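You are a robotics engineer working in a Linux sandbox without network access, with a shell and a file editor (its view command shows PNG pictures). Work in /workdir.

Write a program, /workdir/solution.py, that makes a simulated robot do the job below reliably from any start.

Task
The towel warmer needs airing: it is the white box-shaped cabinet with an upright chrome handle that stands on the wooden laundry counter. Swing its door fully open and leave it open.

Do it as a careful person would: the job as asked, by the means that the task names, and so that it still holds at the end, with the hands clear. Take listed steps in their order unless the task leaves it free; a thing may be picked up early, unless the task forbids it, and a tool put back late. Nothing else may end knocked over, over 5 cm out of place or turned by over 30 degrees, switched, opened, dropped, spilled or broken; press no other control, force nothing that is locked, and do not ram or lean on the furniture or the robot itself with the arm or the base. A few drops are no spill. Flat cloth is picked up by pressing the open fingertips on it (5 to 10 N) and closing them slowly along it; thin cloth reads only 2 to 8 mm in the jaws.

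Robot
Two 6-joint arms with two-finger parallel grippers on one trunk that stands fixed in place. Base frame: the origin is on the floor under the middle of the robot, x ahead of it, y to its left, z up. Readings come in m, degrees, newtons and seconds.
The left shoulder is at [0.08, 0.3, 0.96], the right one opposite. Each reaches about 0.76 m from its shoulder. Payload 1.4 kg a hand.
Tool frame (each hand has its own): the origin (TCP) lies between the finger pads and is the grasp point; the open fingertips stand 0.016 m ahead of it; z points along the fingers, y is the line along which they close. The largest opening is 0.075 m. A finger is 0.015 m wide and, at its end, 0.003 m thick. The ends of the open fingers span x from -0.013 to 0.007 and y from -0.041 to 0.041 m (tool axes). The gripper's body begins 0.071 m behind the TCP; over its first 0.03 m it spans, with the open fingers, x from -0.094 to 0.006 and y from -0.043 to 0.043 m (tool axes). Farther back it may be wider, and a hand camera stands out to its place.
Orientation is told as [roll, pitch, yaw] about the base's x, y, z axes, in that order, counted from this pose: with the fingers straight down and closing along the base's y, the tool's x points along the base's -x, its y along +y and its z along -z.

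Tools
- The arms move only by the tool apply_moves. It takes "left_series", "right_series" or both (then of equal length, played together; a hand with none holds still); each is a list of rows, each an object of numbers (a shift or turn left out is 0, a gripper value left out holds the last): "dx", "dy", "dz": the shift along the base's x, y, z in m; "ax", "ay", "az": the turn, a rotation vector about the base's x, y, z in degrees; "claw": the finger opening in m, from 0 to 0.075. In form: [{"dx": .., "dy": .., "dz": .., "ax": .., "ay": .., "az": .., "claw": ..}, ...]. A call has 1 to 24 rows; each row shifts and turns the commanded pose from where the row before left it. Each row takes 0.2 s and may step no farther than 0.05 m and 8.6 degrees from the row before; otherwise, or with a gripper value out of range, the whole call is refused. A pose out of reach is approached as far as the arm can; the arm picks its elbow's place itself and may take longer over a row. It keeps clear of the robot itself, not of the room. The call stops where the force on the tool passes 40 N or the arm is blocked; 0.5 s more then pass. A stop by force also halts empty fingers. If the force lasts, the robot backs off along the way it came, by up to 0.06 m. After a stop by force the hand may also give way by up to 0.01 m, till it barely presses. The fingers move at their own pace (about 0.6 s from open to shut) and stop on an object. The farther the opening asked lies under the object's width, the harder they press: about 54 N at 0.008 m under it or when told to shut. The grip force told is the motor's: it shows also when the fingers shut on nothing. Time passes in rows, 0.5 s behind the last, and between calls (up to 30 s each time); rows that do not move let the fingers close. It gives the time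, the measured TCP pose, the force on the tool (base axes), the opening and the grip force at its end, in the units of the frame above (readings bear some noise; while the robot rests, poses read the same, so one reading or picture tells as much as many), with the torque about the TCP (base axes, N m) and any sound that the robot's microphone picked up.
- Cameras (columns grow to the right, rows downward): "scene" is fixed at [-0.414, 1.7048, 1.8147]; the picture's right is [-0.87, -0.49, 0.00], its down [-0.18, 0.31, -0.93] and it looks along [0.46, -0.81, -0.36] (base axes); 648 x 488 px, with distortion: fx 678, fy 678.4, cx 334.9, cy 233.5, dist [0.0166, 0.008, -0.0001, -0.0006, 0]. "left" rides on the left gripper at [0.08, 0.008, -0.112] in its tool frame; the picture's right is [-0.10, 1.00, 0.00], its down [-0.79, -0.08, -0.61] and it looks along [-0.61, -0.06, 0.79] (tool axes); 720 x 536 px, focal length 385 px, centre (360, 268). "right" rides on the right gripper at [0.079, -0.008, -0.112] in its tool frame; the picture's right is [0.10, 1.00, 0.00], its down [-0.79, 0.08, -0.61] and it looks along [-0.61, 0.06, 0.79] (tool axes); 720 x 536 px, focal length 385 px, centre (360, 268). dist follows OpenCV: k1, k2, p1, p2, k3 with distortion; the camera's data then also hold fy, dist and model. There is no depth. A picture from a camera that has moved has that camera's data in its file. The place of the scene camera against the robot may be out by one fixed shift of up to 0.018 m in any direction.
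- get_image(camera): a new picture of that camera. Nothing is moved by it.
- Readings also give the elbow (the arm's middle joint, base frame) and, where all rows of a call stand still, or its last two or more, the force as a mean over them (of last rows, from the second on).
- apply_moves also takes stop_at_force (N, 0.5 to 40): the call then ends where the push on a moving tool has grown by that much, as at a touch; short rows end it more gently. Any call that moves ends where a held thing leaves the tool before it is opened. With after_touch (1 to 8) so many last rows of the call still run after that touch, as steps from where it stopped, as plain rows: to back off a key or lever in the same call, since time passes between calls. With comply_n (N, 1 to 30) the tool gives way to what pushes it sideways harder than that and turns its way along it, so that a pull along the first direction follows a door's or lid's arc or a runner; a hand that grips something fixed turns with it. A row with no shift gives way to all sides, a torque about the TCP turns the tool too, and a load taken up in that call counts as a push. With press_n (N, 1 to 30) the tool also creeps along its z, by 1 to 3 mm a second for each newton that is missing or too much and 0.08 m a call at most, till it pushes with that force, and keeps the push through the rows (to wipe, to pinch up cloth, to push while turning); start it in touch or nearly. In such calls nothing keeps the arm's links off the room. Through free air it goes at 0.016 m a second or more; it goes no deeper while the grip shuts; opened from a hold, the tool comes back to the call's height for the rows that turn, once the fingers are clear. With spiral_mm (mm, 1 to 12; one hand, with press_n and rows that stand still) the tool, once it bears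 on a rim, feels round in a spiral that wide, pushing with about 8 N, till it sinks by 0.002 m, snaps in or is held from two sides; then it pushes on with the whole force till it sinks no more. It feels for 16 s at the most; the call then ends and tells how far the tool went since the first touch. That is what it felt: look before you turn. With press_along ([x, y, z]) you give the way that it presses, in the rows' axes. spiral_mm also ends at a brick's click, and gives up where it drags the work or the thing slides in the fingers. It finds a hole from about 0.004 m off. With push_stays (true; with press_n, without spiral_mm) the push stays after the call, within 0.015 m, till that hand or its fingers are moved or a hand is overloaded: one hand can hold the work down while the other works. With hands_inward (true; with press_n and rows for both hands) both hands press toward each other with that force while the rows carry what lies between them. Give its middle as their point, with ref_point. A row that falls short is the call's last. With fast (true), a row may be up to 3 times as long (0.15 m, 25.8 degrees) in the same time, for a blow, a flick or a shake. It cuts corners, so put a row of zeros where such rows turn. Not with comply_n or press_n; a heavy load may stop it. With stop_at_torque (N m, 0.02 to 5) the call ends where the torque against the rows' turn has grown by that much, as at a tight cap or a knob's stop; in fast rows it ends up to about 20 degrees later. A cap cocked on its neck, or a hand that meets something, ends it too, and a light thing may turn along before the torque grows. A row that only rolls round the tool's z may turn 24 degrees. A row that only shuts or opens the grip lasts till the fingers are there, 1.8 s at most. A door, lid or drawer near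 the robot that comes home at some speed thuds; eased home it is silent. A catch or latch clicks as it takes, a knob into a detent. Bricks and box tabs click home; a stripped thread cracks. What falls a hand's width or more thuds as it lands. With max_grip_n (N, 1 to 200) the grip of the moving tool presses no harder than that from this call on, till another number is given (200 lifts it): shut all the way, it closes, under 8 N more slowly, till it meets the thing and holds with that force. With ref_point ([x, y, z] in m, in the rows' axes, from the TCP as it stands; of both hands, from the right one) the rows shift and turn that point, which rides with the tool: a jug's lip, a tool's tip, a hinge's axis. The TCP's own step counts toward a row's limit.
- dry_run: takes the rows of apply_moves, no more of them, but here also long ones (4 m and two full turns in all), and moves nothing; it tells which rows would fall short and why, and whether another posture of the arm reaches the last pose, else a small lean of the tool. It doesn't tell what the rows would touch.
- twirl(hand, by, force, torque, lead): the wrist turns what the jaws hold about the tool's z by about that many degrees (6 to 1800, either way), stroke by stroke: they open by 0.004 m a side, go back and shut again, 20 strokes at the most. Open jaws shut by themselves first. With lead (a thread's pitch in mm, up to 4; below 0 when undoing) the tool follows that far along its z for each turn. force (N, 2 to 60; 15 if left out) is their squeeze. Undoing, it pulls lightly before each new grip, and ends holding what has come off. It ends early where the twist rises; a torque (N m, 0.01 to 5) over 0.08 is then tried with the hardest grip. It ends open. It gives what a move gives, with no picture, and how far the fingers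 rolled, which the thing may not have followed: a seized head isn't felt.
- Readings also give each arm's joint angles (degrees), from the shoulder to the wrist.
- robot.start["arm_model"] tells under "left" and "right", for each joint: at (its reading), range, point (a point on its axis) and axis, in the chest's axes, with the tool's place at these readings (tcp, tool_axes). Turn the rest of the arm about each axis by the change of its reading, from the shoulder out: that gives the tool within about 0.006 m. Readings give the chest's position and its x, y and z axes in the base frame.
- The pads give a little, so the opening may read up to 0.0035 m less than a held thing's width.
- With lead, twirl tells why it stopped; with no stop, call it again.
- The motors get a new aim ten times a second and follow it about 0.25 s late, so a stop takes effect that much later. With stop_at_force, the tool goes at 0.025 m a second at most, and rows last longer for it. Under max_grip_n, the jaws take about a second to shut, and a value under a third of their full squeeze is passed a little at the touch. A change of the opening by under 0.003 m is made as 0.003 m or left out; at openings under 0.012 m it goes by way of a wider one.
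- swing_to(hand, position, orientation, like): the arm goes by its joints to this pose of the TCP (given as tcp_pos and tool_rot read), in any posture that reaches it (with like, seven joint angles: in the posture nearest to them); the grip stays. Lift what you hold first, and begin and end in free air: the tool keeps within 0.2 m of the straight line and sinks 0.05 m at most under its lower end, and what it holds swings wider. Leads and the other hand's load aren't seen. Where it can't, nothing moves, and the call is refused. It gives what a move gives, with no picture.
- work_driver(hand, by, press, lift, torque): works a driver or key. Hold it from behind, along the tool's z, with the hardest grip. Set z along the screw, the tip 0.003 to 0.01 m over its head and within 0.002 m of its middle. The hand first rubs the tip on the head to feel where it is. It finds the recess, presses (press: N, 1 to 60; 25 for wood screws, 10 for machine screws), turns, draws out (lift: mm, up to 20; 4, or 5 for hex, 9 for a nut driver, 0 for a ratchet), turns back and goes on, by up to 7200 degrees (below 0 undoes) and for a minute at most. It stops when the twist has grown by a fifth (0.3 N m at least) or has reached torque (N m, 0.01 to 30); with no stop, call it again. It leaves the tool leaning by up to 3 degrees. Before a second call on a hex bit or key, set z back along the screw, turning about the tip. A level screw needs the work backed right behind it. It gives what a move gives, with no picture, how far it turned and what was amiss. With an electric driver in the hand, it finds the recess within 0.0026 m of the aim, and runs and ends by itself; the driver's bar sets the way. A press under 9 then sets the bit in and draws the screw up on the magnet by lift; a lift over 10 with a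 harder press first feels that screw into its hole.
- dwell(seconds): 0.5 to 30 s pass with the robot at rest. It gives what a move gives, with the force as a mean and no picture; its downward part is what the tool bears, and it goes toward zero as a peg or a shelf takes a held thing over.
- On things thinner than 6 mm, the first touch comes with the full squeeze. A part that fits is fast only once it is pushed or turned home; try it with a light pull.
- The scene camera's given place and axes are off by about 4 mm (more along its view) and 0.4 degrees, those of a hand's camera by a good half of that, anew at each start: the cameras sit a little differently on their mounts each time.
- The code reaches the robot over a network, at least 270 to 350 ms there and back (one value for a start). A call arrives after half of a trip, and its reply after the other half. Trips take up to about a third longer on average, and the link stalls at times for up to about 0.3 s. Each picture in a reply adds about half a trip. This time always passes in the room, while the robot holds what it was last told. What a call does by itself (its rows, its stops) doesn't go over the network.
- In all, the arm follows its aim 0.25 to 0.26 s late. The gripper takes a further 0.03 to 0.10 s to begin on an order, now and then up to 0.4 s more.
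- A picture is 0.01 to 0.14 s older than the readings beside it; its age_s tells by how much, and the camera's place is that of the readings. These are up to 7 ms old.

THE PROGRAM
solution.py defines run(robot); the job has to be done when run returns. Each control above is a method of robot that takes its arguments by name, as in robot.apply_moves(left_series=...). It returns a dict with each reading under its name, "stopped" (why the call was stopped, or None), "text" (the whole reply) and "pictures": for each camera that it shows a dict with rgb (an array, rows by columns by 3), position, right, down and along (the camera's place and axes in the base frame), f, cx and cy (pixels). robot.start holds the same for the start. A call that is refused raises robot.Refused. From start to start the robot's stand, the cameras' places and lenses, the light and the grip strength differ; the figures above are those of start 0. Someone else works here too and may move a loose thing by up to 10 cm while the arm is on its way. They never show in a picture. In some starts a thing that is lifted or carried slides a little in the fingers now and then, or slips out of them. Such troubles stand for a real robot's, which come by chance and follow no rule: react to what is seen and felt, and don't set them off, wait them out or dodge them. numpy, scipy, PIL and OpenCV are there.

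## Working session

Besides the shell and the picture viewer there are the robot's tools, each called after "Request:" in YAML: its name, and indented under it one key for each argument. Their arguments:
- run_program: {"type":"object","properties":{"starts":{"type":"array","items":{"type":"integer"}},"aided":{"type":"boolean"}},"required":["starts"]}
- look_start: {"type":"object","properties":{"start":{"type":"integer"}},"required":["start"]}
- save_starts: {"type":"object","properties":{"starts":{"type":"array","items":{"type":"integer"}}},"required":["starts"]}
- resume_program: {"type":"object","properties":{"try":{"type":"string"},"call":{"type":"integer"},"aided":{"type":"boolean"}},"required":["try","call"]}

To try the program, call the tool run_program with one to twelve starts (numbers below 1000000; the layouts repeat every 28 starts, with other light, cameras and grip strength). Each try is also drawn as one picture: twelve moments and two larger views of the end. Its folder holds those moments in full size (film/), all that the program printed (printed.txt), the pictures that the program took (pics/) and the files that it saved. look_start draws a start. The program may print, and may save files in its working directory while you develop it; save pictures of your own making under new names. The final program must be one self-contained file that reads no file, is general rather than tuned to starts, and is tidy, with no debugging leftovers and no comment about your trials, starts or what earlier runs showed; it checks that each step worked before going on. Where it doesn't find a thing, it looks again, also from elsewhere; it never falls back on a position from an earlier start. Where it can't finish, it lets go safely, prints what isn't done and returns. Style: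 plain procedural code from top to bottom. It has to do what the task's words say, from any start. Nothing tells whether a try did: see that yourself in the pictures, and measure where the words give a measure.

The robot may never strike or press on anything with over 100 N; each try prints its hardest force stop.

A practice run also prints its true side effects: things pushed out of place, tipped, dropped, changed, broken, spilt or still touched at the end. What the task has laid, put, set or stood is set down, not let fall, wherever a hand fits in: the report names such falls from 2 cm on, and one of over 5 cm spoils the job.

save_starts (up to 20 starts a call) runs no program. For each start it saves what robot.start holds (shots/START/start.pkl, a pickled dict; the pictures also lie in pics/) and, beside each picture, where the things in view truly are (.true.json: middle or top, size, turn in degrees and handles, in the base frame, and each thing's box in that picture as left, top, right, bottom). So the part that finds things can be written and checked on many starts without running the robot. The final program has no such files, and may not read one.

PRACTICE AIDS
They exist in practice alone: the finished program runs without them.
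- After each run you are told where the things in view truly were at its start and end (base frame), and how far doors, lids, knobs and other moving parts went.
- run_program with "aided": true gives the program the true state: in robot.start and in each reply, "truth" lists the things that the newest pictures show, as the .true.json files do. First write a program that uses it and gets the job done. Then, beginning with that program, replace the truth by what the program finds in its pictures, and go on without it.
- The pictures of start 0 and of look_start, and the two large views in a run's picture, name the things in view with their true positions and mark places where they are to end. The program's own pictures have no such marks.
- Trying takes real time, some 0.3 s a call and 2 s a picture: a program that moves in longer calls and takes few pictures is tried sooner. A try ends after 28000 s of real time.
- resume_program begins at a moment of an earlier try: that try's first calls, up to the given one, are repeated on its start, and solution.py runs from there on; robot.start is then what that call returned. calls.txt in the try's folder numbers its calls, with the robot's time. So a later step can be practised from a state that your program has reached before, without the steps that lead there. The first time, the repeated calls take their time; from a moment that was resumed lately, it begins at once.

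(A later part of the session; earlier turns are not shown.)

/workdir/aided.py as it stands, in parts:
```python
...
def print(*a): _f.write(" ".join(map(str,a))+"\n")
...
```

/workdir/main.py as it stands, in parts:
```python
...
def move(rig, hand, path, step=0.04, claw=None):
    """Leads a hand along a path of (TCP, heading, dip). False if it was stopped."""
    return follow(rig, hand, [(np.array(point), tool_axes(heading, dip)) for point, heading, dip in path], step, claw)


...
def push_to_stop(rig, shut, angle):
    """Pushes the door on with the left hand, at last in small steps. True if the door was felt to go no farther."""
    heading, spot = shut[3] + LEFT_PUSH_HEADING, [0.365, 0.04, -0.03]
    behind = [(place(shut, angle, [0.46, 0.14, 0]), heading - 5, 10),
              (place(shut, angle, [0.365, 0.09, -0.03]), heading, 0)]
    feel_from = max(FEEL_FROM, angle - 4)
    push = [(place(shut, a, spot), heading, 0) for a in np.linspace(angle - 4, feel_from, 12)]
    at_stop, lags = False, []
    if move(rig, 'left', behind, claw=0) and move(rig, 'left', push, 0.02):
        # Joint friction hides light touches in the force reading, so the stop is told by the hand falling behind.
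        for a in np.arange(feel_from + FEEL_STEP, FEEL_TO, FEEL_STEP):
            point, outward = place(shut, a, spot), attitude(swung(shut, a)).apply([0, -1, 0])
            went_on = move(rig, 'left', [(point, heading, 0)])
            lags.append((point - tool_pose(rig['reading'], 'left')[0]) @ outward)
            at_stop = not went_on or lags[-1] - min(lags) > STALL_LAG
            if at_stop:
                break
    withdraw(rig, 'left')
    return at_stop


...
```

Request:
run_program:
  starts: [1000,1001,1002,1003,1004,1005,1006,1007,1008,1009,1010,1011]

```text
start 1000: the program ran to its end; ended at 90 s after 53 calls; force stops 0; side effects: none; picture: runs/018_start1000/film.png
truly, at the start (base frame, m): towel warmer door middle [0.747, -0.183, 1.079], turned to 0.0 degrees (shut 0.0, open 110.0); blue flannel middle [0.326, -0.55, 0.948], its own corners [[0.323, -0.772, 0.948], [0.538, -0.56, 0.95], [0.33, -0.339, 0.949], [0.115, -0.551, 0.949]], 100% lying open; table ironing board middle [0.296, -0.581, 0.912], turned -135.0 degrees; capsules drawer middle [0.363, -0.554, 0.744], slid to 0.0 (shut 0.0, open 0.37); iron heat dial middle [0.47, -0.774, 0.959], turned to 0.0 degrees (shut 0.0, open 270.0); iron middle [0.481, -0.764, 0.956], turned -135.0 degrees
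truly, at the end (base frame, m): towel warmer door middle [0.783, 0.159, 1.079], turned to 110.0 degrees (shut 0.0, open 110.0); blue flannel middle [0.326, -0.55, 0.948], its own corners [[0.323, -0.772, 0.948], [0.538, -0.56, 0.95], [0.33, -0.339, 0.949], [0.115, -0.551, 0.949]], 100% lying open; table ironing board middle [0.296, -0.581, 0.912], turned -135.0 degrees; towel warmer switch middle [0.642, -0.288, 0.914], turned to -7.0 degrees (shut -7.0, open 7.0); capsules drawer middle [0.363, -0.554, 0.744], slid to 0.0 (shut 0.0, open 0.37)
truly, parts that move: towel warmer door turns from 0 (shut) to 110 (open) degrees: 0 at the start, 0 to 110 on the way, 110 at the end; capsules drawer slides from 0 (shut) to 370 (open) mm: 0 at the start, 0 to 0 on the way, 0 at the end; iron heat dial turns from 0 (shut) to 270 (open) degrees: 0 at the start, 0 to 0 on the way, 0 at the end; towel warmer switch turns from -7 (shut) to 7 (open) degrees: -7 at the start, -7 to -7 on the way, -7 at the end; pegs drawer slides from 0 (shut) to 370 (open) mm: 0 at the start, 0 to 0 on the way, 0 at the end; tumble dryer start button slides from 0 (shut) to 2 (open) mm: -0 at the start, -0 to -0 on the way, -0 at the end; tumble dryer power button slides from 0 (shut) to 2 (open) mm: -0 at the start, -0 to -0 on the way, -0 at the end
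The towel warmer's door stands at its stop, about 110 degrees open, and the hands are clear.

start 1001: the program ran to its end; ended at 78 s after 45 calls; force stops 0; side effects: none; picture: runs/018_start1001/film.png
truly, at the start (base frame, m): towel warmer door middle [0.782, -0.218, 1.079], turned to 0.0 degrees (shut 0.0, open 110.0); blue flannel middle [0.361, -0.586, 0.948], its own corners [[0.359, -0.808, 0.948], [0.574, -0.596, 0.95], [0.365, -0.375, 0.949], [0.15, -0.587, 0.949]], 100% lying open; table ironing board middle [0.331, -0.617, 0.912], turned -135.0 degrees; capsules drawer middle [0.399, -0.59, 0.744], slid to 0.0 (shut 0.0, open 0.37); towel warmer switch middle [0.677, -0.324, 0.914], turned to -7.0 degrees (shut -7.0, open 7.0)
truly, at the end (base frame, m): towel warmer door middle [0.819, 0.123, 1.079], turned to 110.0 degrees (shut 0.0, open 110.0); blue flannel middle [0.361, -0.586, 0.948], its own corners [[0.359, -0.808, 0.948], [0.574, -0.596, 0.95], [0.365, -0.375, 0.949], [0.15, -0.587, 0.949]], 100% lying open; table ironing board middle [0.331, -0.617, 0.912], turned -135.0 degrees; towel warmer switch middle [0.677, -0.324, 0.914], turned to -7.0 degrees (shut -7.0, open 7.0); capsules drawer middle [0.399, -0.59, 0.744], slid to 0.0 (shut 0.0, open 0.37)
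truly, parts that move: towel warmer door turns from 0 (shut) to 110 (open) degrees: 0 at the start, 0 to 110 on the way, 110 at the end; capsules drawer slides from 0 (shut) to 370 (open) mm: 0 at the start, 0 to 0 on the way, 0 at the end; towel warmer switch turns from -7 (shut) to 7 (open) degrees: -7 at the start, -7 to -7 on the way, -7 at the end; pegs drawer slides from 0 (shut) to 370 (open) mm: 0 at the start, 0 to 0 on the way, 0 at the end
The towel warmer's door stands at its stop, about 110 degrees open, and the hands are clear.

start 1002: the program ran to its end; ended at 81 s after 42 calls; force stops 0; side effects: none; picture: runs/018_start1002/film.png
truly, at the start (base frame, m): towel warmer door middle [0.782, -0.147, 1.079], turned to 0.0 degrees (shut 0.0, open 110.0); blue flannel middle [0.361, -0.515, 0.948], its own corners [[0.359, -0.737, 0.948], [0.574, -0.525, 0.95], [0.365, -0.304, 0.949], [0.15, -0.516, 0.949]], 100% lying open; table ironing board middle [0.331, -0.546, 0.912], turned -135.0 degrees; capsules drawer middle [0.399, -0.519, 0.744], slid to 0.0 (shut 0.0, open 0.37); iron heat dial middle [0.506, -0.739, 0.959], turned to 0.0 degrees (shut 0.0, open 270.0); iron middle [0.516, -0.728, 0.956], turned -135.0 degrees
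truly, at the end (base frame, m): towel warmer door middle [0.819, 0.194, 1.079], turned to 110.0 degrees (shut 0.0, open 110.0); blue flannel middle [0.361, -0.515, 0.948], its own corners [[0.359, -0.737, 0.948], [0.574, -0.525, 0.95], [0.365, -0.304, 0.949], [0.15, -0.516, 0.949]], 100% lying open; table ironing board middle [0.331, -0.546, 0.912], turned -135.0 degrees; towel warmer switch middle [0.677, -0.253, 0.914], turned to -7.0 degrees (shut -7.0, open 7.0); capsules drawer middle [0.399, -0.519, 0.744], slid to 0.0 (shut 0.0, open 0.37)
truly, parts that move: towel warmer door turns from 0 (shut) to 110 (open) degrees: 0 at the start, 0 to 110 on the way, 110 at the end; capsules drawer slides from 0 (shut) to 370 (open) mm: 0 at the start, 0 to 0 on the way, 0 at the end; iron heat dial turns from 0 (shut) to 270 (open) degrees: 0 at the start, 0 to 0 on the way, 0 at the end; towel warmer switch turns from -7 (shut) to 7 (open) degrees: -7 at the start, -7 to -7 on the way, -7 at the end; pegs drawer slides from 0 (shut) to 370 (open) mm: 0 at the start, 0 to 0 on the way, 0 at the end; tumble dryer start button slides from 0 (shut) to 2 (open) mm: -0 at the start, -0 to -0 on the way, -0 at the end
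The towel warmer's door stands at its stop, about 108 degrees open, and the hands are clear.

start 1003: the program ran to its end; ended at 79 s after 45 calls; force stops 0; side effects: none; picture: runs/018_start1003/film.png
truly, at the start (base frame, m): towel warmer door middle [0.711, -0.218, 1.079], turned to 0.0 degrees (shut 0.0, open 110.0); blue flannel middle [0.29, -0.586, 0.948], its own corners [[0.288, -0.808, 0.948], [0.503, -0.596, 0.95], [0.295, -0.375, 0.949], [0.079, -0.587, 0.949]], 100% lying open; table ironing board middle [0.26, -0.617, 0.912], turned -135.0 degrees; capsules drawer middle [0.328, -0.59, 0.744], slid to 0.0 (shut 0.0, open 0.37); iron heat dial middle [0.435, -0.81, 0.959], turned to 0.0 degrees (shut 0.0, open 270.0); towel warmer switch middle [0.606, -0.324, 0.914], turned to -7.0 degrees (shut -7.0, open 7.0); iron middle [0.445, -0.799, 0.956], turned -135.0 degrees
truly, at the end (base frame, m): towel warmer door middle [0.748, 0.123, 1.079], turned to 110.0 degrees (shut 0.0, open 110.0); towel warmer switch middle [0.606, -0.324, 0.914], turned to -7.0 degrees (shut -7.0, open 7.0); blue flannel middle [0.29, -0.586, 0.948], its own corners [[0.288, -0.808, 0.948], [0.503, -0.596, 0.95], [0.295, -0.375, 0.949], [0.079, -0.587, 0.949]], 100% lying open; table ironing board middle [0.26, -0.617, 0.912], turned -135.0 degrees; bath salt crystal middle [0.647, -0.076, 0.884], turned 82.0 degrees; bath salt crystal middle [0.671, -0.104, 0.883], turned 84.0 degrees; capsules drawer middle [0.328, -0.59, 0.744], slid to 0.0 (shut 0.0, open 0.37); bath salt crystal middle [0.676, -0.04, 0.883], turned 68.0 degrees
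truly, parts that move: towel warmer door turns from 0 (shut) to 110 (open) degrees: 0 at the start, 0 to 110 on the way, 110 at the end; capsules drawer slides from 0 (shut) to 370 (open) mm: 0 at the start, 0 to 0 on the way, 0 at the end; iron heat dial turns from 0 (shut) to 270 (open) degrees: 0 at the start, 0 to 0 on the way, 0 at the end; towel warmer switch turns from -7 (shut) to 7 (open) degrees: -7 at the start, -7 to -7 on the way, -7 at the end; pegs drawer slides from 0 (shut) to 370 (open) mm: 0 at the start, 0 to 0 on the way, 0 at the end; tumble dryer start button slides from 0 (shut) to 2 (open) mm: -0 at the start, -0 to -0 on the way, -0 at the end; tumble dryer power button slides from 0 (shut) to 2 (open) mm: -0 at the start, -0 to -0 on the way, -0 at the end
The towel warmer's door stands at its stop, about 110 degrees open, and the hands are clear.

start 1004: the program ran to its end; ended at 96 s after 56 calls; force stops 0; side effects: none; picture: runs/018_start1004/film.png
truly, at the start (base frame, m): towel warmer door middle [0.782, -0.147, 1.079], turned to 0.0 degrees (shut 0.0, open 110.0); blue flannel middle [0.361, -0.515, 0.948], its own corners [[0.359, -0.737, 0.948], [0.574, -0.525, 0.95], [0.365, -0.304, 0.949], [0.15, -0.516, 0.949]], 100% lying open; table ironing board middle [0.331, -0.546, 0.912], turned -135.0 degrees; capsules drawer middle [0.399, -0.519, 0.744], slid to 0.0 (shut 0.0, open 0.37); iron heat dial middle [0.506, -0.739, 0.959], turned to 0.0 degrees (shut 0.0, open 270.0); iron middle [0.516, -0.728, 0.956], turned -135.0 degrees
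truly, at the end (base frame, m): towel warmer door middle [0.819, 0.194, 1.079], turned to 110.0 degrees (shut 0.0, open 110.0); blue flannel middle [0.361, -0.515, 0.948], its own corners [[0.359, -0.737, 0.948], [0.574, -0.525, 0.95], [0.365, -0.304, 0.949], [0.15, -0.516, 0.949]], 100% lying open; table ironing board middle [0.331, -0.546, 0.912], turned -135.0 degrees; towel warmer switch middle [0.677, -0.253, 0.914], turned to -7.0 degrees (shut -7.0, open 7.0); capsules drawer middle [0.399, -0.519, 0.744], slid to 0.0 (shut 0.0, open 0.37)
truly, parts that move: towel warmer door turns from 0 (shut) to 110 (open) degrees: 0 at the start, 0 to 110 on the way, 110 at the end; capsules drawer slides from 0 (shut) to 370 (open) mm: 0 at the start, 0 to 0 on the way, 0 at the end; iron heat dial turns from 0 (shut) to 270 (open) degrees: 0 at the start, 0 to 0 on the way, 0 at the end; towel warmer switch turns from -7 (shut) to 7 (open) degrees: -7 at the start, -7 to -7 on the way, -7 at the end; pegs drawer slides from 0 (shut) to 370 (open) mm: 0 at the start, 0 to 0 on the way, 0 at the end; tumble dryer start button slides from 0 (shut) to 2 (open) mm: -0 at the start, -0 to -0 on the way, -0 at the end
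The towel warmer's door stands at its stop, about 112 degrees open, and the hands are clear.

start 1005: the program ran to its end; ended at 83 s after 50 calls; force stops 0; side effects: none; picture: runs/018_start1005/film.png
truly, at the start (base frame, m): towel warmer door middle [0.782, -0.218, 1.079], turned to 0.0 degrees (shut 0.0, open 110.0); blue flannel middle [0.361, -0.586, 0.948], its own corners [[0.359, -0.808, 0.948], [0.574, -0.596, 0.95], [0.365, -0.375, 0.949], [0.15, -0.587, 0.949]], 100% lying open; table ironing board middle [0.331, -0.617, 0.912], turned -135.0 degrees; capsules drawer middle [0.399, -0.59, 0.744], slid to 0.0 (shut 0.0, open 0.37); towel warmer switch middle [0.677, -0.324, 0.914], turned to -7.0 degrees (shut -7.0, open 7.0)
truly, at the end (base frame, m): towel warmer door middle [0.819, 0.123, 1.079], turned to 110.0 degrees (shut 0.0, open 110.0); blue flannel middle [0.361, -0.586, 0.948], its own corners [[0.359, -0.808, 0.948], [0.574, -0.596, 0.95], [0.365, -0.375, 0.949], [0.15, -0.587, 0.949]], 100% lying open; table ironing board middle [0.331, -0.617, 0.912], turned -135.0 degrees; towel warmer switch middle [0.677, -0.324, 0.914], turned to -7.0 degrees (shut -7.0, open 7.0); capsules drawer middle [0.399, -0.59, 0.744], slid to 0.0 (shut 0.0, open 0.37)
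truly, parts that move: towel warmer door turns from 0 (shut) to 110 (open) degrees: 0 at the start, 0 to 110 on the way, 110 at the end; capsules drawer slides from 0 (shut) to 370 (open) mm: 0 at the start, 0 to 0 on the way, 0 at the end; towel warmer switch turns from -7 (shut) to 7 (open) degrees: -7 at the start, -7 to -7 on the way, -7 at the end; pegs drawer slides from 0 (shut) to 370 (open) mm: 0 at the start, 0 to 0 on the way, 0 at the end
The towel warmer's door stands at its stop, about 110 degrees open, and the hands are clear.

start 1006: the program ran to its end; ended at 89 s after 51 calls; force stops 0; side effects: none; picture: runs/018_start1006/film.png
truly, at the start (base frame, m): towel warmer door middle [0.782, -0.147, 1.079], turned to 0.0 degrees (shut 0.0, open 110.0); blue flannel middle [0.361, -0.515, 0.948], its own corners [[0.359, -0.737, 0.948], [0.574, -0.525, 0.95], [0.364, -0.305, 0.949], [0.15, -0.516, 0.949]], 100% lying open; table ironing board middle [0.331, -0.546, 0.912], turned -135.0 degrees; capsules drawer middle [0.399, -0.519, 0.744], slid to 0.0 (shut 0.0, open 0.37); iron heat dial middle [0.506, -0.739, 0.959], turned to 0.0 degrees (shut 0.0, open 270.0); iron middle [0.516, -0.728, 0.956], turned -135.0 degrees
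truly, at the end (base frame, m): towel warmer door middle [0.819, 0.194, 1.079], turned to 110.0 degrees (shut 0.0, open 110.0); blue flannel middle [0.361, -0.515, 0.948], its own corners [[0.359, -0.737, 0.948], [0.574, -0.525, 0.95], [0.364, -0.305, 0.949], [0.15, -0.516, 0.949]], 100% lying open; table ironing board middle [0.331, -0.546, 0.912], turned -135.0 degrees; towel warmer switch middle [0.677, -0.253, 0.914], turned to -7.0 degrees (shut -7.0, open 7.0); capsules drawer middle [0.399, -0.519, 0.744], slid to 0.0 (shut 0.0, open 0.37)
truly, parts that move: towel warmer door turns from 0 (shut) to 110 (open) degrees: 0 at the start, 0 to 110 on the way, 110 at the end; capsules drawer slides from 0 (shut) to 370 (open) mm: 0 at the start, 0 to 0 on the way, 0 at the end; iron heat dial turns from 0 (shut) to 270 (open) degrees: 0 at the start, 0 to 0 on the way, 0 at the end; towel warmer switch turns from -7 (shut) to 7 (open) degrees: -7 at the start, -7 to -7 on the way, -7 at the end; pegs drawer slides from 0 (shut) to 370 (open) mm: 0 at the start, 0 to 0 on the way, 0 at the end; tumble dryer start button slides from 0 (shut) to 2 (open) mm: -0 at the start, -0 to -0 on the way, -0 at the end; tumble dryer power button slides from 0 (shut) to 2 (open) mm: -0 at the start, -0 to -0 on the way, -0 at the end; tumble dryer program dial turns from 0 (shut) to 315 (open) degrees: -0 at the start, -0 to -0 on the way, -0 at the end
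The towel warmer's door stands at its stop, about 110 degrees open, and the hands are clear.

start 1007: the program ran to its end; ended at 79 s after 46 calls; force stops 0; side effects: none; picture: runs/018_start1007/film.png
truly, at the start (base frame, m): towel warmer door middle [0.782, -0.218, 1.079], turned to 0.0 degrees (shut 0.0, open 110.0); blue flannel middle [0.361, -0.586, 0.948], its own corners [[0.359, -0.808, 0.948], [0.574, -0.596, 0.95], [0.365, -0.375, 0.949], [0.15, -0.587, 0.949]], 100% lying open; table ironing board middle [0.331, -0.617, 0.912], turned -135.0 degrees; capsules drawer middle [0.399, -0.59, 0.744], slid to 0.0 (shut 0.0, open 0.37); towel warmer switch middle [0.677, -0.324, 0.914], turned to -7.0 degrees (shut -7.0, open 7.0)
truly, at the end (base frame, m): towel warmer door middle [0.819, 0.123, 1.079], turned to 110.0 degrees (shut 0.0, open 110.0); blue flannel middle [0.361, -0.586, 0.948], its own corners [[0.359, -0.808, 0.948], [0.574, -0.596, 0.95], [0.365, -0.375, 0.949], [0.15, -0.587, 0.949]], 100% lying open; table ironing board middle [0.331, -0.617, 0.912], turned -135.0 degrees; towel warmer switch middle [0.677, -0.324, 0.914], turned to -7.0 degrees (shut -7.0, open 7.0); capsules drawer middle [0.399, -0.59, 0.744], slid to 0.0 (shut 0.0, open 0.37)
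truly, parts that move: towel warmer door turns from 0 (shut) to 110 (open) degrees: 0 at the start, 0 to 110 on the way, 110 at the end; capsules drawer slides from 0 (shut) to 370 (open) mm: 0 at the start, 0 to 0 on the way, 0 at the end; towel warmer switch turns from -7 (shut) to 7 (open) degrees: -7 at the start, -7 to -7 on the way, -7 at the end; pegs drawer slides from 0 (shut) to 370 (open) mm: 0 at the start, 0 to 0 on the way, 0 at the end
The towel warmer's door stands at its stop, about 110 degrees open, and the hands are clear.

start 1008: the program ran to its end; ended at 85 s after 47 calls; force stops 0; side effects: none; picture: runs/018_start1008/film.png
truly, at the start (base frame, m): towel warmer door middle [0.818, -0.253, 1.079], turned to 0.0 degrees (shut 0.0, open 110.0); blue flannel middle [0.396, -0.621, 0.948], its own corners [[0.394, -0.843, 0.948], [0.609, -0.631, 0.95], [0.401, -0.41, 0.949], [0.185, -0.622, 0.949]], 100% lying open; table ironing board middle [0.366, -0.652, 0.912], turned -135.0 degrees; capsules drawer middle [0.434, -0.625, 0.744], slid to 0.0 (shut 0.0, open 0.37); towel warmer switch middle [0.712, -0.359, 0.914], turned to -7.0 degrees (shut -7.0, open 7.0)
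truly, at the end (base frame, m): towel warmer door middle [0.854, 0.088, 1.079], turned to 110.0 degrees (shut 0.0, open 110.0); blue flannel middle [0.396, -0.621, 0.948], its own corners [[0.394, -0.843, 0.948], [0.609, -0.631, 0.95], [0.401, -0.41, 0.949], [0.185, -0.622, 0.949]], 100% lying open; table ironing board middle [0.366, -0.652, 0.912], turned -135.0 degrees; towel warmer switch middle [0.712, -0.359, 0.914], turned to -7.0 degrees (shut -7.0, open 7.0)
truly, parts that move: towel warmer door turns from 0 (shut) to 110 (open) degrees: 0 at the start, 0 to 110 on the way, 110 at the end; capsules drawer slides from 0 (shut) to 370 (open) mm: 0 at the start, 0 to 0 on the way, 0 at the end; towel warmer switch turns from -7 (shut) to 7 (open) degrees: -7 at the start, -7 to -7 on the way, -7 at the end; pegs drawer slides from 0 (shut) to 370 (open) mm: 0 at the start, 0 to 0 on the way, 0 at the end
The towel warmer's door stands at its stop, about 110 degrees open, and the hands are clear.

start 1009: the program ran to its end; ended at 82 s after 47 calls; force stops 1, the hardest at 40 N; side effects: none; picture: runs/018_start1009/film.png
truly, at the start (base frame, m): towel warmer door middle [0.747, -0.253, 1.079], turned to 0.0 degrees (shut 0.0, open 110.0); pegs drawer middle [0.717, -0.272, 0.744], slid to 0.0 (shut 0.0, open 0.37); blue flannel middle [0.326, -0.621, 0.948], its own corners [[0.323, -0.843, 0.948], [0.538, -0.631, 0.95], [0.33, -0.41, 0.949], [0.115, -0.622, 0.949]], 100% lying open; table ironing board middle [0.296, -0.652, 0.912], turned -135.0 degrees; capsules drawer middle [0.363, -0.625, 0.744], slid to 0.0 (shut 0.0, open 0.37)
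truly, at the end (base frame, m): towel warmer door middle [0.783, 0.088, 1.079], turned to 110.0 degrees (shut 0.0, open 110.0); towel warmer switch middle [0.642, -0.359, 0.914], turned to -7.0 degrees (shut -7.0, open 7.0); blue flannel middle [0.326, -0.621, 0.948], its own corners [[0.323, -0.843, 0.948], [0.538, -0.631, 0.95], [0.33, -0.41, 0.949], [0.115, -0.622, 0.949]], 100% lying open; table ironing board middle [0.296, -0.652, 0.912], turned -135.0 degrees; bath salt crystal middle [0.683, -0.111, 0.884], turned 82.0 degrees; bath salt crystal middle [0.706, -0.139, 0.883], turned 84.0 degrees
truly, parts that move: towel warmer door turns from 0 (shut) to 110 (open) degrees: 0 at the start, 0 to 110 on the way, 110 at the end; pegs drawer slides from 0 (shut) to 370 (open) mm: 0 at the start, 0 to 0 on the way, 0 at the end; capsules drawer slides from 0 (shut) to 370 (open) mm: 0 at the start, 0 to 0 on the way, 0 at the end; towel warmer switch turns from -7 (shut) to 7 (open) degrees: -7 at the start, -7 to -7 on the way, -7 at the end; tumble dryer start button slides from 0 (shut) to 2 (open) mm: -0 at the start, -0 to -0 on the way, -0 at the end; tumble dryer power button slides from 0 (shut) to 2 (open) mm: -0 at the start, -0 to -0 on the way, -0 at the end; tumble dryer program dial turns from 0 (shut) to 315 (open) degrees: -0 at the start, -0 to -0 on the way, -0 at the end
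The towel warmer's door stands at its stop, about 110 degrees open, and the hands are clear.

start 1010: the program ran to its end; ended at 87 s after 51 calls; force stops 0; side effects: none; picture: runs/018_start1010/film.png
truly, at the start (base frame, m): towel warmer door middle [0.747, -0.183, 1.079], turned to 0.0 degrees (shut 0.0, open 110.0); blue flannel middle [0.326, -0.55, 0.948], its own corners [[0.323, -0.772, 0.948], [0.538, -0.56, 0.95], [0.329, -0.34, 0.949], [0.115, -0.551, 0.949]], 100% lying open; table ironing board middle [0.296, -0.581, 0.912], turned -135.0 degrees; capsules drawer middle [0.363, -0.554, 0.744], slid to 0.0 (shut 0.0, open 0.37); iron heat dial middle [0.47, -0.774, 0.959], turned to 0.0 degrees (shut 0.0, open 270.0); iron middle [0.481, -0.764, 0.956], turned -135.0 degrees
truly, at the end (base frame, m): towel warmer door middle [0.783, 0.159, 1.079], turned to 110.0 degrees (shut 0.0, open 110.0); blue flannel middle [0.326, -0.55, 0.948], its own corners [[0.323, -0.772, 0.948], [0.538, -0.56, 0.95], [0.329, -0.34, 0.949], [0.115, -0.551, 0.949]], 100% lying open; table ironing board middle [0.296, -0.581, 0.912], turned -135.0 degrees; towel warmer switch middle [0.642, -0.288, 0.914], turned to -7.0 degrees (shut -7.0, open 7.0); capsules drawer middle [0.363, -0.554, 0.744], slid to 0.0 (shut 0.0, open 0.37)
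truly, parts that move: towel warmer door turns from 0 (shut) to 110 (open) degrees: 0 at the start, 0 to 110 on the way, 110 at the end; capsules drawer slides from 0 (shut) to 370 (open) mm: 0 at the start, 0 to 0 on the way, 0 at the end; iron heat dial turns from 0 (shut) to 270 (open) degrees: 0 at the start, 0 to 0 on the way, 0 at the end; towel warmer switch turns from -7 (shut) to 7 (open) degrees: -7 at the start, -7 to -7 on the way, -7 at the end; pegs drawer slides from 0 (shut) to 370 (open) mm: 0 at the start, 0 to 0 on the way, 0 at the end; tumble dryer start button slides from 0 (shut) to 2 (open) mm: -0 at the start, -0 to -0 on the way, -0 at the end; tumble dryer power button slides from 0 (shut) to 2 (open) mm: -0 at the start, -0 to -0 on the way, -0 at the end
The towel warmer's door stands at its stop, about 110 degrees open, and the hands are clear.

start 1011: the program ran to its end; ended at 88 s after 51 calls; force stops 0; side effects: none; picture: runs/018_start1011/film.png
truly, at the start (base frame, m): towel warmer door middle [0.818, -0.253, 1.079], turned to 0.0 degrees (shut 0.0, open 110.0); blue flannel middle [0.396, -0.621, 0.948], its own corners [[0.394, -0.843, 0.948], [0.609, -0.631, 0.95], [0.401, -0.41, 0.949], [0.185, -0.622, 0.949]], 100% lying open; table ironing board middle [0.366, -0.652, 0.912], turned -135.0 degrees; capsules drawer middle [0.434, -0.625, 0.744], slid to 0.0 (shut 0.0, open 0.37); towel warmer switch middle [0.712, -0.359, 0.914], turned to -7.0 degrees (shut -7.0, open 7.0)
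truly, at the end (base frame, m): towel warmer door middle [0.854, 0.088, 1.079], turned to 110.0 degrees (shut 0.0, open 110.0); blue flannel middle [0.396, -0.621, 0.948], its own corners [[0.394, -0.843, 0.948], [0.609, -0.631, 0.95], [0.401, -0.41, 0.949], [0.185, -0.622, 0.949]], 100% lying open; table ironing board middle [0.366, -0.652, 0.912], turned -135.0 degrees; towel warmer switch middle [0.712, -0.359, 0.914], turned to -7.0 degrees (shut -7.0, open 7.0)
truly, parts that move: towel warmer door turns from 0 (shut) to 110 (open) degrees: 0 at the start, 0 to 110 on the way, 110 at the end; capsules drawer slides from 0 (shut) to 370 (open) mm: 0 at the start, 0 to 0 on the way, 0 at the end; towel warmer switch turns from -7 (shut) to 7 (open) degrees: -7 at the start, -7 to -7 on the way, -7 at the end; pegs drawer slides from 0 (shut) to 370 (open) mm: 0 at the start, 0 to 0 on the way, 0 at the end
The towel warmer's door stands at its stop, about 110 degrees open, and the hands are clear.
```

```bash
cd /workdir; cut -c1-170 runs/018_start1009/calls.txt | awk 'NR<=30 || NR>=40'; ls runs/018_start1009 runs/018_start1009/film
```

```text
1 2.6 s apply_moves
2 5.4 s apply_moves
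3 6.4 s apply_moves
4 6.7 s get_image
5 12.6 s apply_moves
6 12.9 s get_image
7 19.0 s apply_moves
8 19.4 s get_image
9 23.0 s apply_moves
10 23.3 s get_image
11 27.2 s apply_moves
12 28.6 s apply_moves
13 30.0 s apply_moves
14 33.7 s apply_moves
15 35.1 s apply_moves
16 36.8 s apply_moves
17 38.6 s apply_moves
18 39.6 s apply_moves
19 39.9 s get_image
20 42.0 s apply_moves
21 43.8 s apply_moves
22 48.2 s apply_moves
23 49.9 s apply_moves
24 52.5 s apply_moves
25 53.5 s apply_moves
26 53.8 s get_image
27 56.9 s apply_moves
28 60.3 s apply_moves
29 61.3 s apply_moves
30 62.3 s apply_moves
40 72.7 s apply_moves
41 73.7 s apply_moves
42 74.7 s apply_moves
43 75.9 s apply_moves
44 77.6 s apply_moves
45 80.0 s apply_moves
46 81.0 s apply_moves
47 81.3 s get_image
runs/018_start1009:
calls.txt
film
film.png
pics
printed.txt
solution.py

runs/018_start1009/film:
00_0s.png
01_7s.png
02_13s.png
03_27s.png
04_40s.png
05_40s.png
06_53s.png
07_54s.png
08_66s.png
09_76s.png
10_81s.png
11_82s.png
```

View /workdir/runs/018_start1009/film.png

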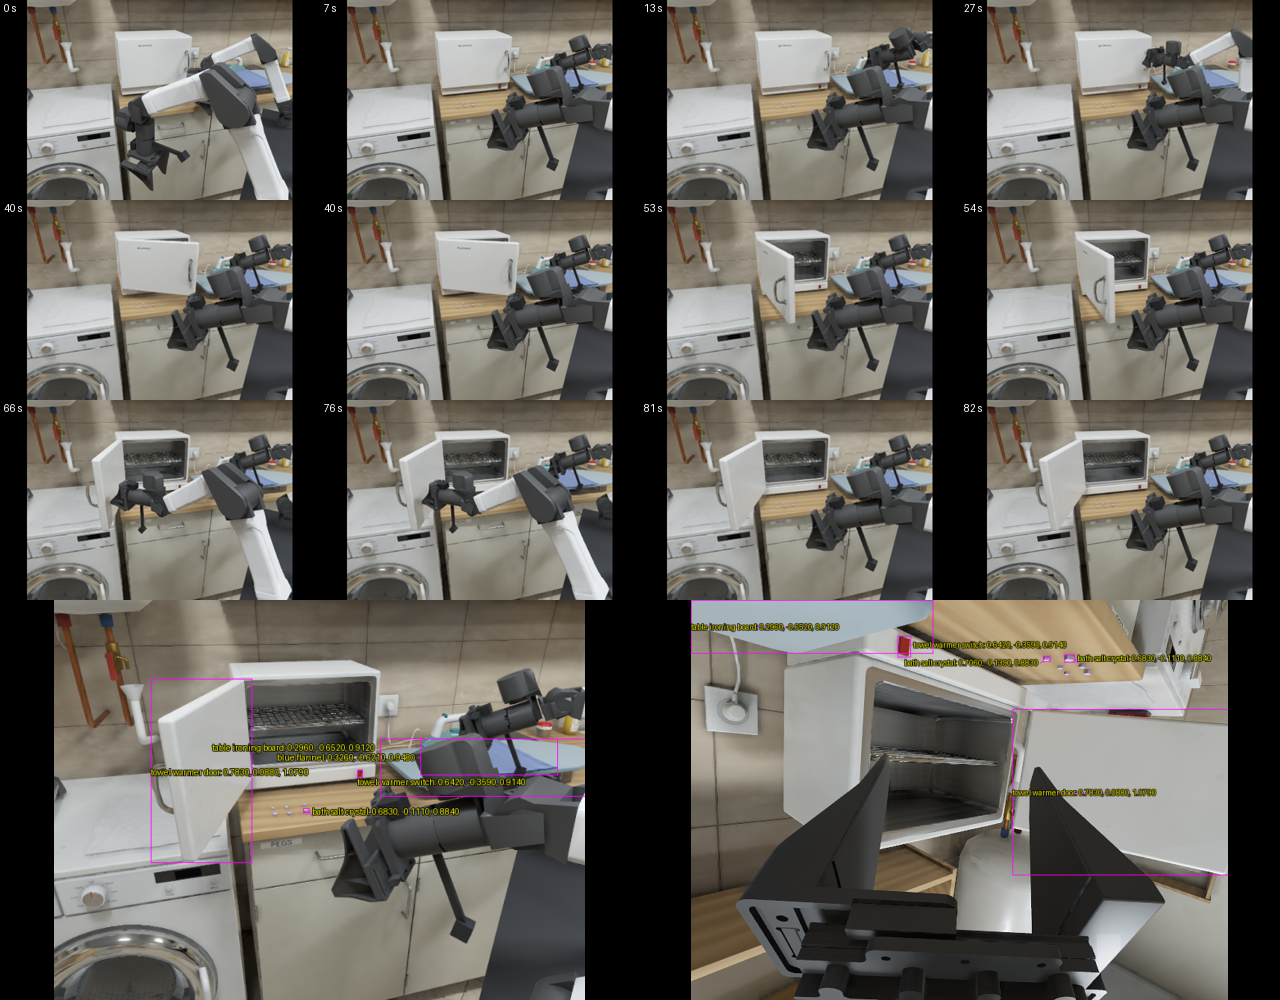

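```bash
cd /workdir; cat main.py hook.py > solution.py
```

```text
(no output)
```

Request:
run_program:
  starts: [1009]
  aided: true

```text
start 1009: the program ran to its end; ended at 84 s after 52 calls; force stops 0; side effects: none; picture: runs/019_start1009/film.png
truly, at the start (base frame, m): towel warmer door middle [0.747, -0.253, 1.079], turned to 0.0 degrees (shut 0.0, open 110.0); pegs drawer middle [0.717, -0.272, 0.744], slid to 0.0 (shut 0.0, open 0.37); blue flannel middle [0.326, -0.621, 0.948], its own corners [[0.323, -0.843, 0.948], [0.538, -0.631, 0.95], [0.33, -0.41, 0.949], [0.115, -0.622, 0.949]], 100% lying open; table ironing board middle [0.296, -0.652, 0.912], turned -135.0 degrees; capsules drawer middle [0.363, -0.625, 0.744], slid to 0.0 (shut 0.0, open 0.37)
truly, at the end (base frame, m): towel warmer door middle [0.783, 0.088, 1.079], turned to 110.0 degrees (shut 0.0, open 110.0); towel warmer switch middle [0.642, -0.359, 0.914], turned to -7.0 degrees (shut -7.0, open 7.0); blue flannel middle [0.326, -0.621, 0.948], its own corners [[0.323, -0.843, 0.948], [0.538, -0.631, 0.95], [0.33, -0.41, 0.949], [0.115, -0.622, 0.949]], 100% lying open; table ironing board middle [0.296, -0.652, 0.912], turned -135.0 degrees; bath salt crystal middle [0.683, -0.111, 0.884], turned 82.0 degrees; bath salt crystal middle [0.706, -0.139, 0.883], turned 84.0 degrees
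truly, parts that move: towel warmer door turns from 0 (shut) to 110 (open) degrees: 0 at the start, 0 to 110 on the way, 110 at the end; pegs drawer slides from 0 (shut) to 370 (open) mm: 0 at the start, 0 to 0 on the way, 0 at the end; capsules drawer slides from 0 (shut) to 370 (open) mm: 0 at the start, 0 to 0 on the way, 0 at the end; towel warmer switch turns from -7 (shut) to 7 (open) degrees: -7 at the start, -7 to -7 on the way, -7 at the end; tumble dryer start button slides from 0 (shut) to 2 (open) mm: -0 at the start, -0 to -0 on the way, -0 at the end; tumble dryer power button slides from 0 (shut) to 2 (open) mm: -0 at the start, -0 to -0 on the way, -0 at the end; tumble dryer program dial turns from 0 (shut) to 315 (open) degrees: -0 at the start, -0 to -0 on the way, -0 at the end
The towel warmer's door stands at its stop, about 110 degrees open, and the hands are clear.
```

```bash
cd /workdir; sed 's/ q \[[^]]*\]//' runs/019_start1009/trace.txt | cut -c1-170 | sed -n '14,60p'
```

```text
mv right 25.7 [ 0.583 -0.338  1.088] err [-3.  2.  3.] F [-6.0, -0.4, -0.6] w 0.0598 
claw 0 0.0115 
mv right 28.5 [ 0.571 -0.322  1.088] err [ 4. -7.  2.] F [7.0, -1.8, -0.1] w 0.0115 
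mv right 32.2 [ 0.5   -0.15   1.088] err [ -2. -12.  -1.] F [-2.7, -3.9, 1.2] w 0.0115 
claw 0.036 0.0364 
mv right 35.3 [ 0.436 -0.121  1.088] err [ 3.  1. -2.] F [2.4, 1.3, 0.1] w 0.0364 
mv right 37.1 [ 0.34 -0.28  1.06] err [3. 1. 1.] F [1.2, 1.7, -0.5] w 0.0749 
mv right 38.1 [ 0.34 -0.28  1.06] err [2. 0. 1.] F [0.0, 0.4, 0.2] w 0.0749 
ANGLE 27.5 true 28.8
mv right 41.0 [ 0.447 -0.318  1.093] err [-2.  2. -4.] F [-3.1, 2.6, -1.3] w 0.0 
mv right 42.9 [ 0.566 -0.28   1.093] err [-2. -3.  3.] F [-3.0, -0.7, -1.3] w 0.0 
mv right 47.3 [0.556 0.063 1.093] err [-1. -2.  4.] F [-7.4, -5.1, -1.7] w 0.0 
mv right 49.0 [0.503 0.018 1.093] err [ 1.  3. -3.] F [6.3, 4.5, 1.1] w 0.0 
mv right 51.6 [ 0.34 -0.28  1.06] err [2. 1. 4.] F [1.6, -0.2, 3.9] w 0.0749 
mv right 52.6 [ 0.34 -0.28  1.06] err [2. 1. 4.] F [1.9, 1.3, 1.5] w 0.0749 
ANGLE 78.5 true 78.5
mv left 56.7 [0.529 0.031 1.043] err [-2.  2. -0.] F [-4.0, 4.0, 1.1] w 0.0 
mv left 60.1 [0.644 0.186 1.043] err [-2.  1.  3.] F [-8.8, 1.8, -0.8] w 0.0 
mv left 61.1 [0.647 0.188 1.043] err [-3.  0.  4.] F [-4.8, 2.1, -0.4] w 0.0 
mv left 62.1 [0.65  0.191 1.043] err [-2.  0.  4.] F [-5.3, 1.4, -0.7] w 0.0 
mv left 63.1 [0.653 0.193 1.043] err [-2.  0.  4.] F [-7.4, 1.4, -0.6] w 0.0 
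mv left 64.1 [0.656 0.196 1.043] err [-2.  0.  4.] F [-5.9, 0.8, 0.1] w 0.0 
mv left 65.2 [0.659 0.198 1.043] err [-2. -0.  4.] F [-6.5, 1.0, -0.5] w 0.0 
mv left 66.2 [0.662 0.2   1.043] err [-2. -0.  5.] F [-8.1, 1.9, -1.0] w 0.0 
mv left 67.2 [0.665 0.203 1.043] err [-2. -0.  5.] F [-6.0, 1.6, 0.3] w 0.0 
mv left 68.2 [0.668 0.205 1.043] err [-3. -0.  4.] F [-7.6, 0.8, -0.1] w 0.0 
mv left 69.3 [0.671 0.207 1.043] err [-3. -0.  5.] F [-7.6, 0.4, -0.5] w 0.0 
mv left 70.3 [0.675 0.209 1.043] err [-2. -0.  5.] F [-6.3, 1.5, -0.6] w 0.0 
mv left 71.3 [0.678 0.211 1.043] err [-2. -0.  4.] F [-6.0, 1.6, 0.3] w 0.0 
mv left 72.3 [0.681 0.214 1.043] err [-2. -0.  5.] F [-4.8, 0.5, 0.2] w 0.0 
mv left 73.3 [0.684 0.216 1.043] err [-2. -0.  5.] F [-5.6, 0.2, -1.2] w 0.0 
mv left 74.3 [0.687 0.218 1.043] err [-2. -1.  5.] F [-6.4, 1.0, -0.2] w 0.0 
mv left 75.4 [0.691 0.22  1.043] err [-4. -2.  5.] F [-9.9, 0.6, -0.7] w 0.0 
mv left 76.4 [0.694 0.222 1.043] err [-6. -4.  4.] F [-16.1, 1.4, 0.1] w 0.0 
mv left 77.4 [0.697 0.224 1.043] err [-9. -5.  4.] F [-21.7, 1.5, 0.9] w 0.0 
mv left 79.0 [0.628 0.217 1.043] err [ 2.  1. -5.] F [7.6, -0.6, -0.2] w 0.0 
mv left 81.4 [0.34 0.28 1.06] err [ 3. -1.  4.] F [0.6, -1.5, 2.6] w 0.0749 
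mv right 82.4 [ 0.34 -0.28  1.06] err [1. 1. 3.] F [1.4, 1.6, 0.7] w 0.0749 
ANGLE 110.0 true 110.0
```

```bash
cd /workdir; cat > solution.py <<'E'
def run(robot):
    s = robot.start
    print(s['stopped'], s['t'], s['left_tcp_pos'], s['left_ft_force'], s['right_ft_force'])
E
```

```text
(no output)
```

Request:
resume_program:
  try: "018_start1009"
  call: 43

```text
start 1009: the program ran to its end; ended at 76 s after 0 calls; force stops 1, the hardest at 40 N; side effects: none; picture: runs/020_start1009/film.png
truly, at the start (base frame, m): towel warmer door middle [0.747, -0.253, 1.079], turned to 0.0 degrees (shut 0.0, open 110.0); pegs drawer middle [0.717, -0.272, 0.744], slid to 0.0 (shut 0.0, open 0.37); blue flannel middle [0.326, -0.621, 0.948], its own corners [[0.323, -0.843, 0.948], [0.538, -0.631, 0.95], [0.33, -0.41, 0.949], [0.115, -0.622, 0.949]], 100% lying open; table ironing board middle [0.296, -0.652, 0.912], turned -135.0 degrees; capsules drawer middle [0.363, -0.625, 0.744], slid to 0.0 (shut 0.0, open 0.37)
truly, at the end (base frame, m): towel warmer door middle [0.783, 0.088, 1.079], turned to 110.0 degrees (shut 0.0, open 110.0); bath salt crystal middle [0.741, -0.051, 0.884], turned 55.0 degrees; tumble dryer start button middle [0.802, 0.132, 0.76], slid to -0.0 (shut 0.0, open 0.002); bath salt crystal middle [0.712, -0.075, 0.883], turned 68.0 degrees; tumble dryer power button middle [0.876, 0.206, 0.76], slid to -0.0 (shut 0.0, open 0.002); bath salt crystal middle [0.769, -0.077, 0.883], turned 74.0 degrees; towel warmer switch middle [0.642, -0.359, 0.914], turned to -7.0 degrees (shut -7.0, open 7.0); bath salt crystal middle [0.74, -0.102, 0.883], turned 96.0 degrees; bath salt crystal middle [0.683,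 -0.111, 0.884], turned 82.0 degrees; blue flannel middle [0.326, -0.621, 0.948], its own corners [[0.323, -0.843, 0.948], [0.538, -0.631, 0.95], [0.33, -0.41, 0.949], [0.115, -0.622, 0.949]], 100% lying open; table ironing board middle [0.296, -0.652, 0.912], turned -135.0 degrees; bath salt crystal middle [0.706, -0.139, 0.883], turned 84.0 degrees; tumble dryer program dial middle [0.98, 0.321, 0.776], turned to -0.0 degrees (shut 0.0, open 315.0); white flannel middle [1.04, 0.079, 0.853], its own corners [[1.049, -0.143, 0.854], [1.253, 0.081, 0.855], [1.033, 0.29, 0.853], [0.829, 0.067, 0.853]], 100% lying open
truly, parts that move: towel warmer door turns from 0 (shut) to 110 (open) degrees: 0 at the start, 0 to 110 on the way, 110 at the end; pegs drawer slides from 0 (shut) to 370 (open) mm: 0 at the start, 0 to 0 on the way, 0 at the end; capsules drawer slides from 0 (shut) to 370 (open) mm: 0 at the start, 0 to 0 on the way, 0 at the end; tumble dryer start button slides from 0 (shut) to 2 (open) mm: -0 at the start, -0 to -0 on the way, -0 at the end; tumble dryer power button slides from 0 (shut) to 2 (open) mm: -0 at the start, -0 to -0 on the way, -0 at the end; tumble dryer program dial turns from 0 (shut) to 315 (open) degrees: -0 at the start, -0 to -0 on the way, -0 at the end; towel warmer switch turns from -7 (shut) to 7 (open) degrees: -7 at the start, -7 to -7 on the way, -7 at the end
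stopped in row 1 (left hand): the force on the tool passed its limit at 40 N (the readings are from after the stop); the commanded pose is now the measured one 75.9 [0.6866, 0.2132, 1.0477] [0.5, -0.8, -0.1] [0.5, -0.2, -0.7]
```

Request:
resume_program:
  try: "018_start1009"
  call: 42

```text
start 1009: the program ran to its end; ended at 75 s after 0 calls; force stops 0; side effects: warmer door is still touched; picture: runs/021_start1009/film.png
truly, at the start (base frame, m): towel warmer door middle [0.747, -0.253, 1.079], turned to 0.0 degrees (shut 0.0, open 110.0); pegs drawer middle [0.717, -0.272, 0.744], slid to 0.0 (shut 0.0, open 0.37); blue flannel middle [0.326, -0.621, 0.948], its own corners [[0.323, -0.843, 0.948], [0.538, -0.631, 0.95], [0.33, -0.41, 0.949], [0.115, -0.622, 0.949]], 100% lying open; table ironing board middle [0.296, -0.652, 0.912], turned -135.0 degrees; capsules drawer middle [0.363, -0.625, 0.744], slid to 0.0 (shut 0.0, open 0.37)
truly, at the end (base frame, m): towel warmer door middle [0.782, 0.087, 1.079], turned to 109.7 degrees (shut 0.0, open 110.0); tumble dryer start button middle [0.802, 0.132, 0.76], slid to -0.0 (shut 0.0, open 0.002); bath salt crystal middle [0.741, -0.051, 0.884], turned 55.0 degrees; bath salt crystal middle [0.712, -0.075, 0.883], turned 68.0 degrees; tumble dryer power button middle [0.876, 0.206, 0.76], slid to -0.0 (shut 0.0, open 0.002); bath salt crystal middle [0.769, -0.077, 0.883], turned 74.0 degrees; towel warmer switch middle [0.642, -0.359, 0.914], turned to -7.0 degrees (shut -7.0, open 7.0); bath salt crystal middle [0.74, -0.102, 0.883], turned 96.0 degrees; bath salt crystal middle [0.683, -0.111, 0.884], turned 82.0 degrees; blue flannel middle [0.326, -0.621, 0.948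], its own corners [[0.323, -0.843, 0.948], [0.538, -0.631, 0.95], [0.33, -0.41, 0.949], [0.115, -0.622, 0.949]], 100% lying open; table ironing board middle [0.296, -0.652, 0.912], turned -135.0 degrees; bath salt crystal middle [0.706, -0.139, 0.883], turned 84.0 degrees; tumble dryer program dial middle [0.98, 0.321, 0.776], turned to -0.0 degrees (shut 0.0, open 315.0); white flannel middle [1.04, 0.079, 0.853], its own corners [[1.049, -0.143, 0.854], [1.253, 0.081, 0.855], [1.033, 0.29, 0.853], [0.829, 0.067, 0.853]], 100% lying open
truly, parts that move: towel warmer door turns from 0 (shut) to 110 (open) degrees: 0 at the start, 0 to 109.7 on the way, 109.7 at the end; pegs drawer slides from 0 (shut) to 370 (open) mm: 0 at the start, 0 to 0 on the way, 0 at the end; capsules drawer slides from 0 (shut) to 370 (open) mm: 0 at the start, 0 to 0 on the way, 0 at the end; tumble dryer start button slides from 0 (shut) to 2 (open) mm: -0 at the start, -0 to -0 on the way, -0 at the end; tumble dryer power button slides from 0 (shut) to 2 (open) mm: -0 at the start, -0 to -0 on the way, -0 at the end; tumble dryer program dial turns from 0 (shut) to 315 (open) degrees: -0 at the start, -0 to -0 on the way, -0 at the end; towel warmer switch turns from -7 (shut) to 7 (open) degrees: -7 at the start, -7 to -7 on the way, -7 at the end
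None 74.7 [0.6853, 0.2172, 1.0471] [-6.5, 0.6, -0.7] [1.8, 0.4, 0.1]
```

```bash
cd /workdir; cp main.py solution.py; md5sum solution.py
```

```text
9ddc78fecfffd63a3b7291b7f24d0455  solution.py
```

```bash
cd /workdir; python - <<'E'
s=open('main.py').read()
a="went_on = move(rig, 'left', [(point, heading, 0)])"
assert s.count(a)==1
open('main.py','w').write(s.replace(a,"went_on = move(rig, 'left', [(point, heading, 0)], 0.002)"))
E
cp main.py solution.py; md5sum solution.py
```

```text
8967fb4523cb2f7759e7699cce9aa268  solution.py
```

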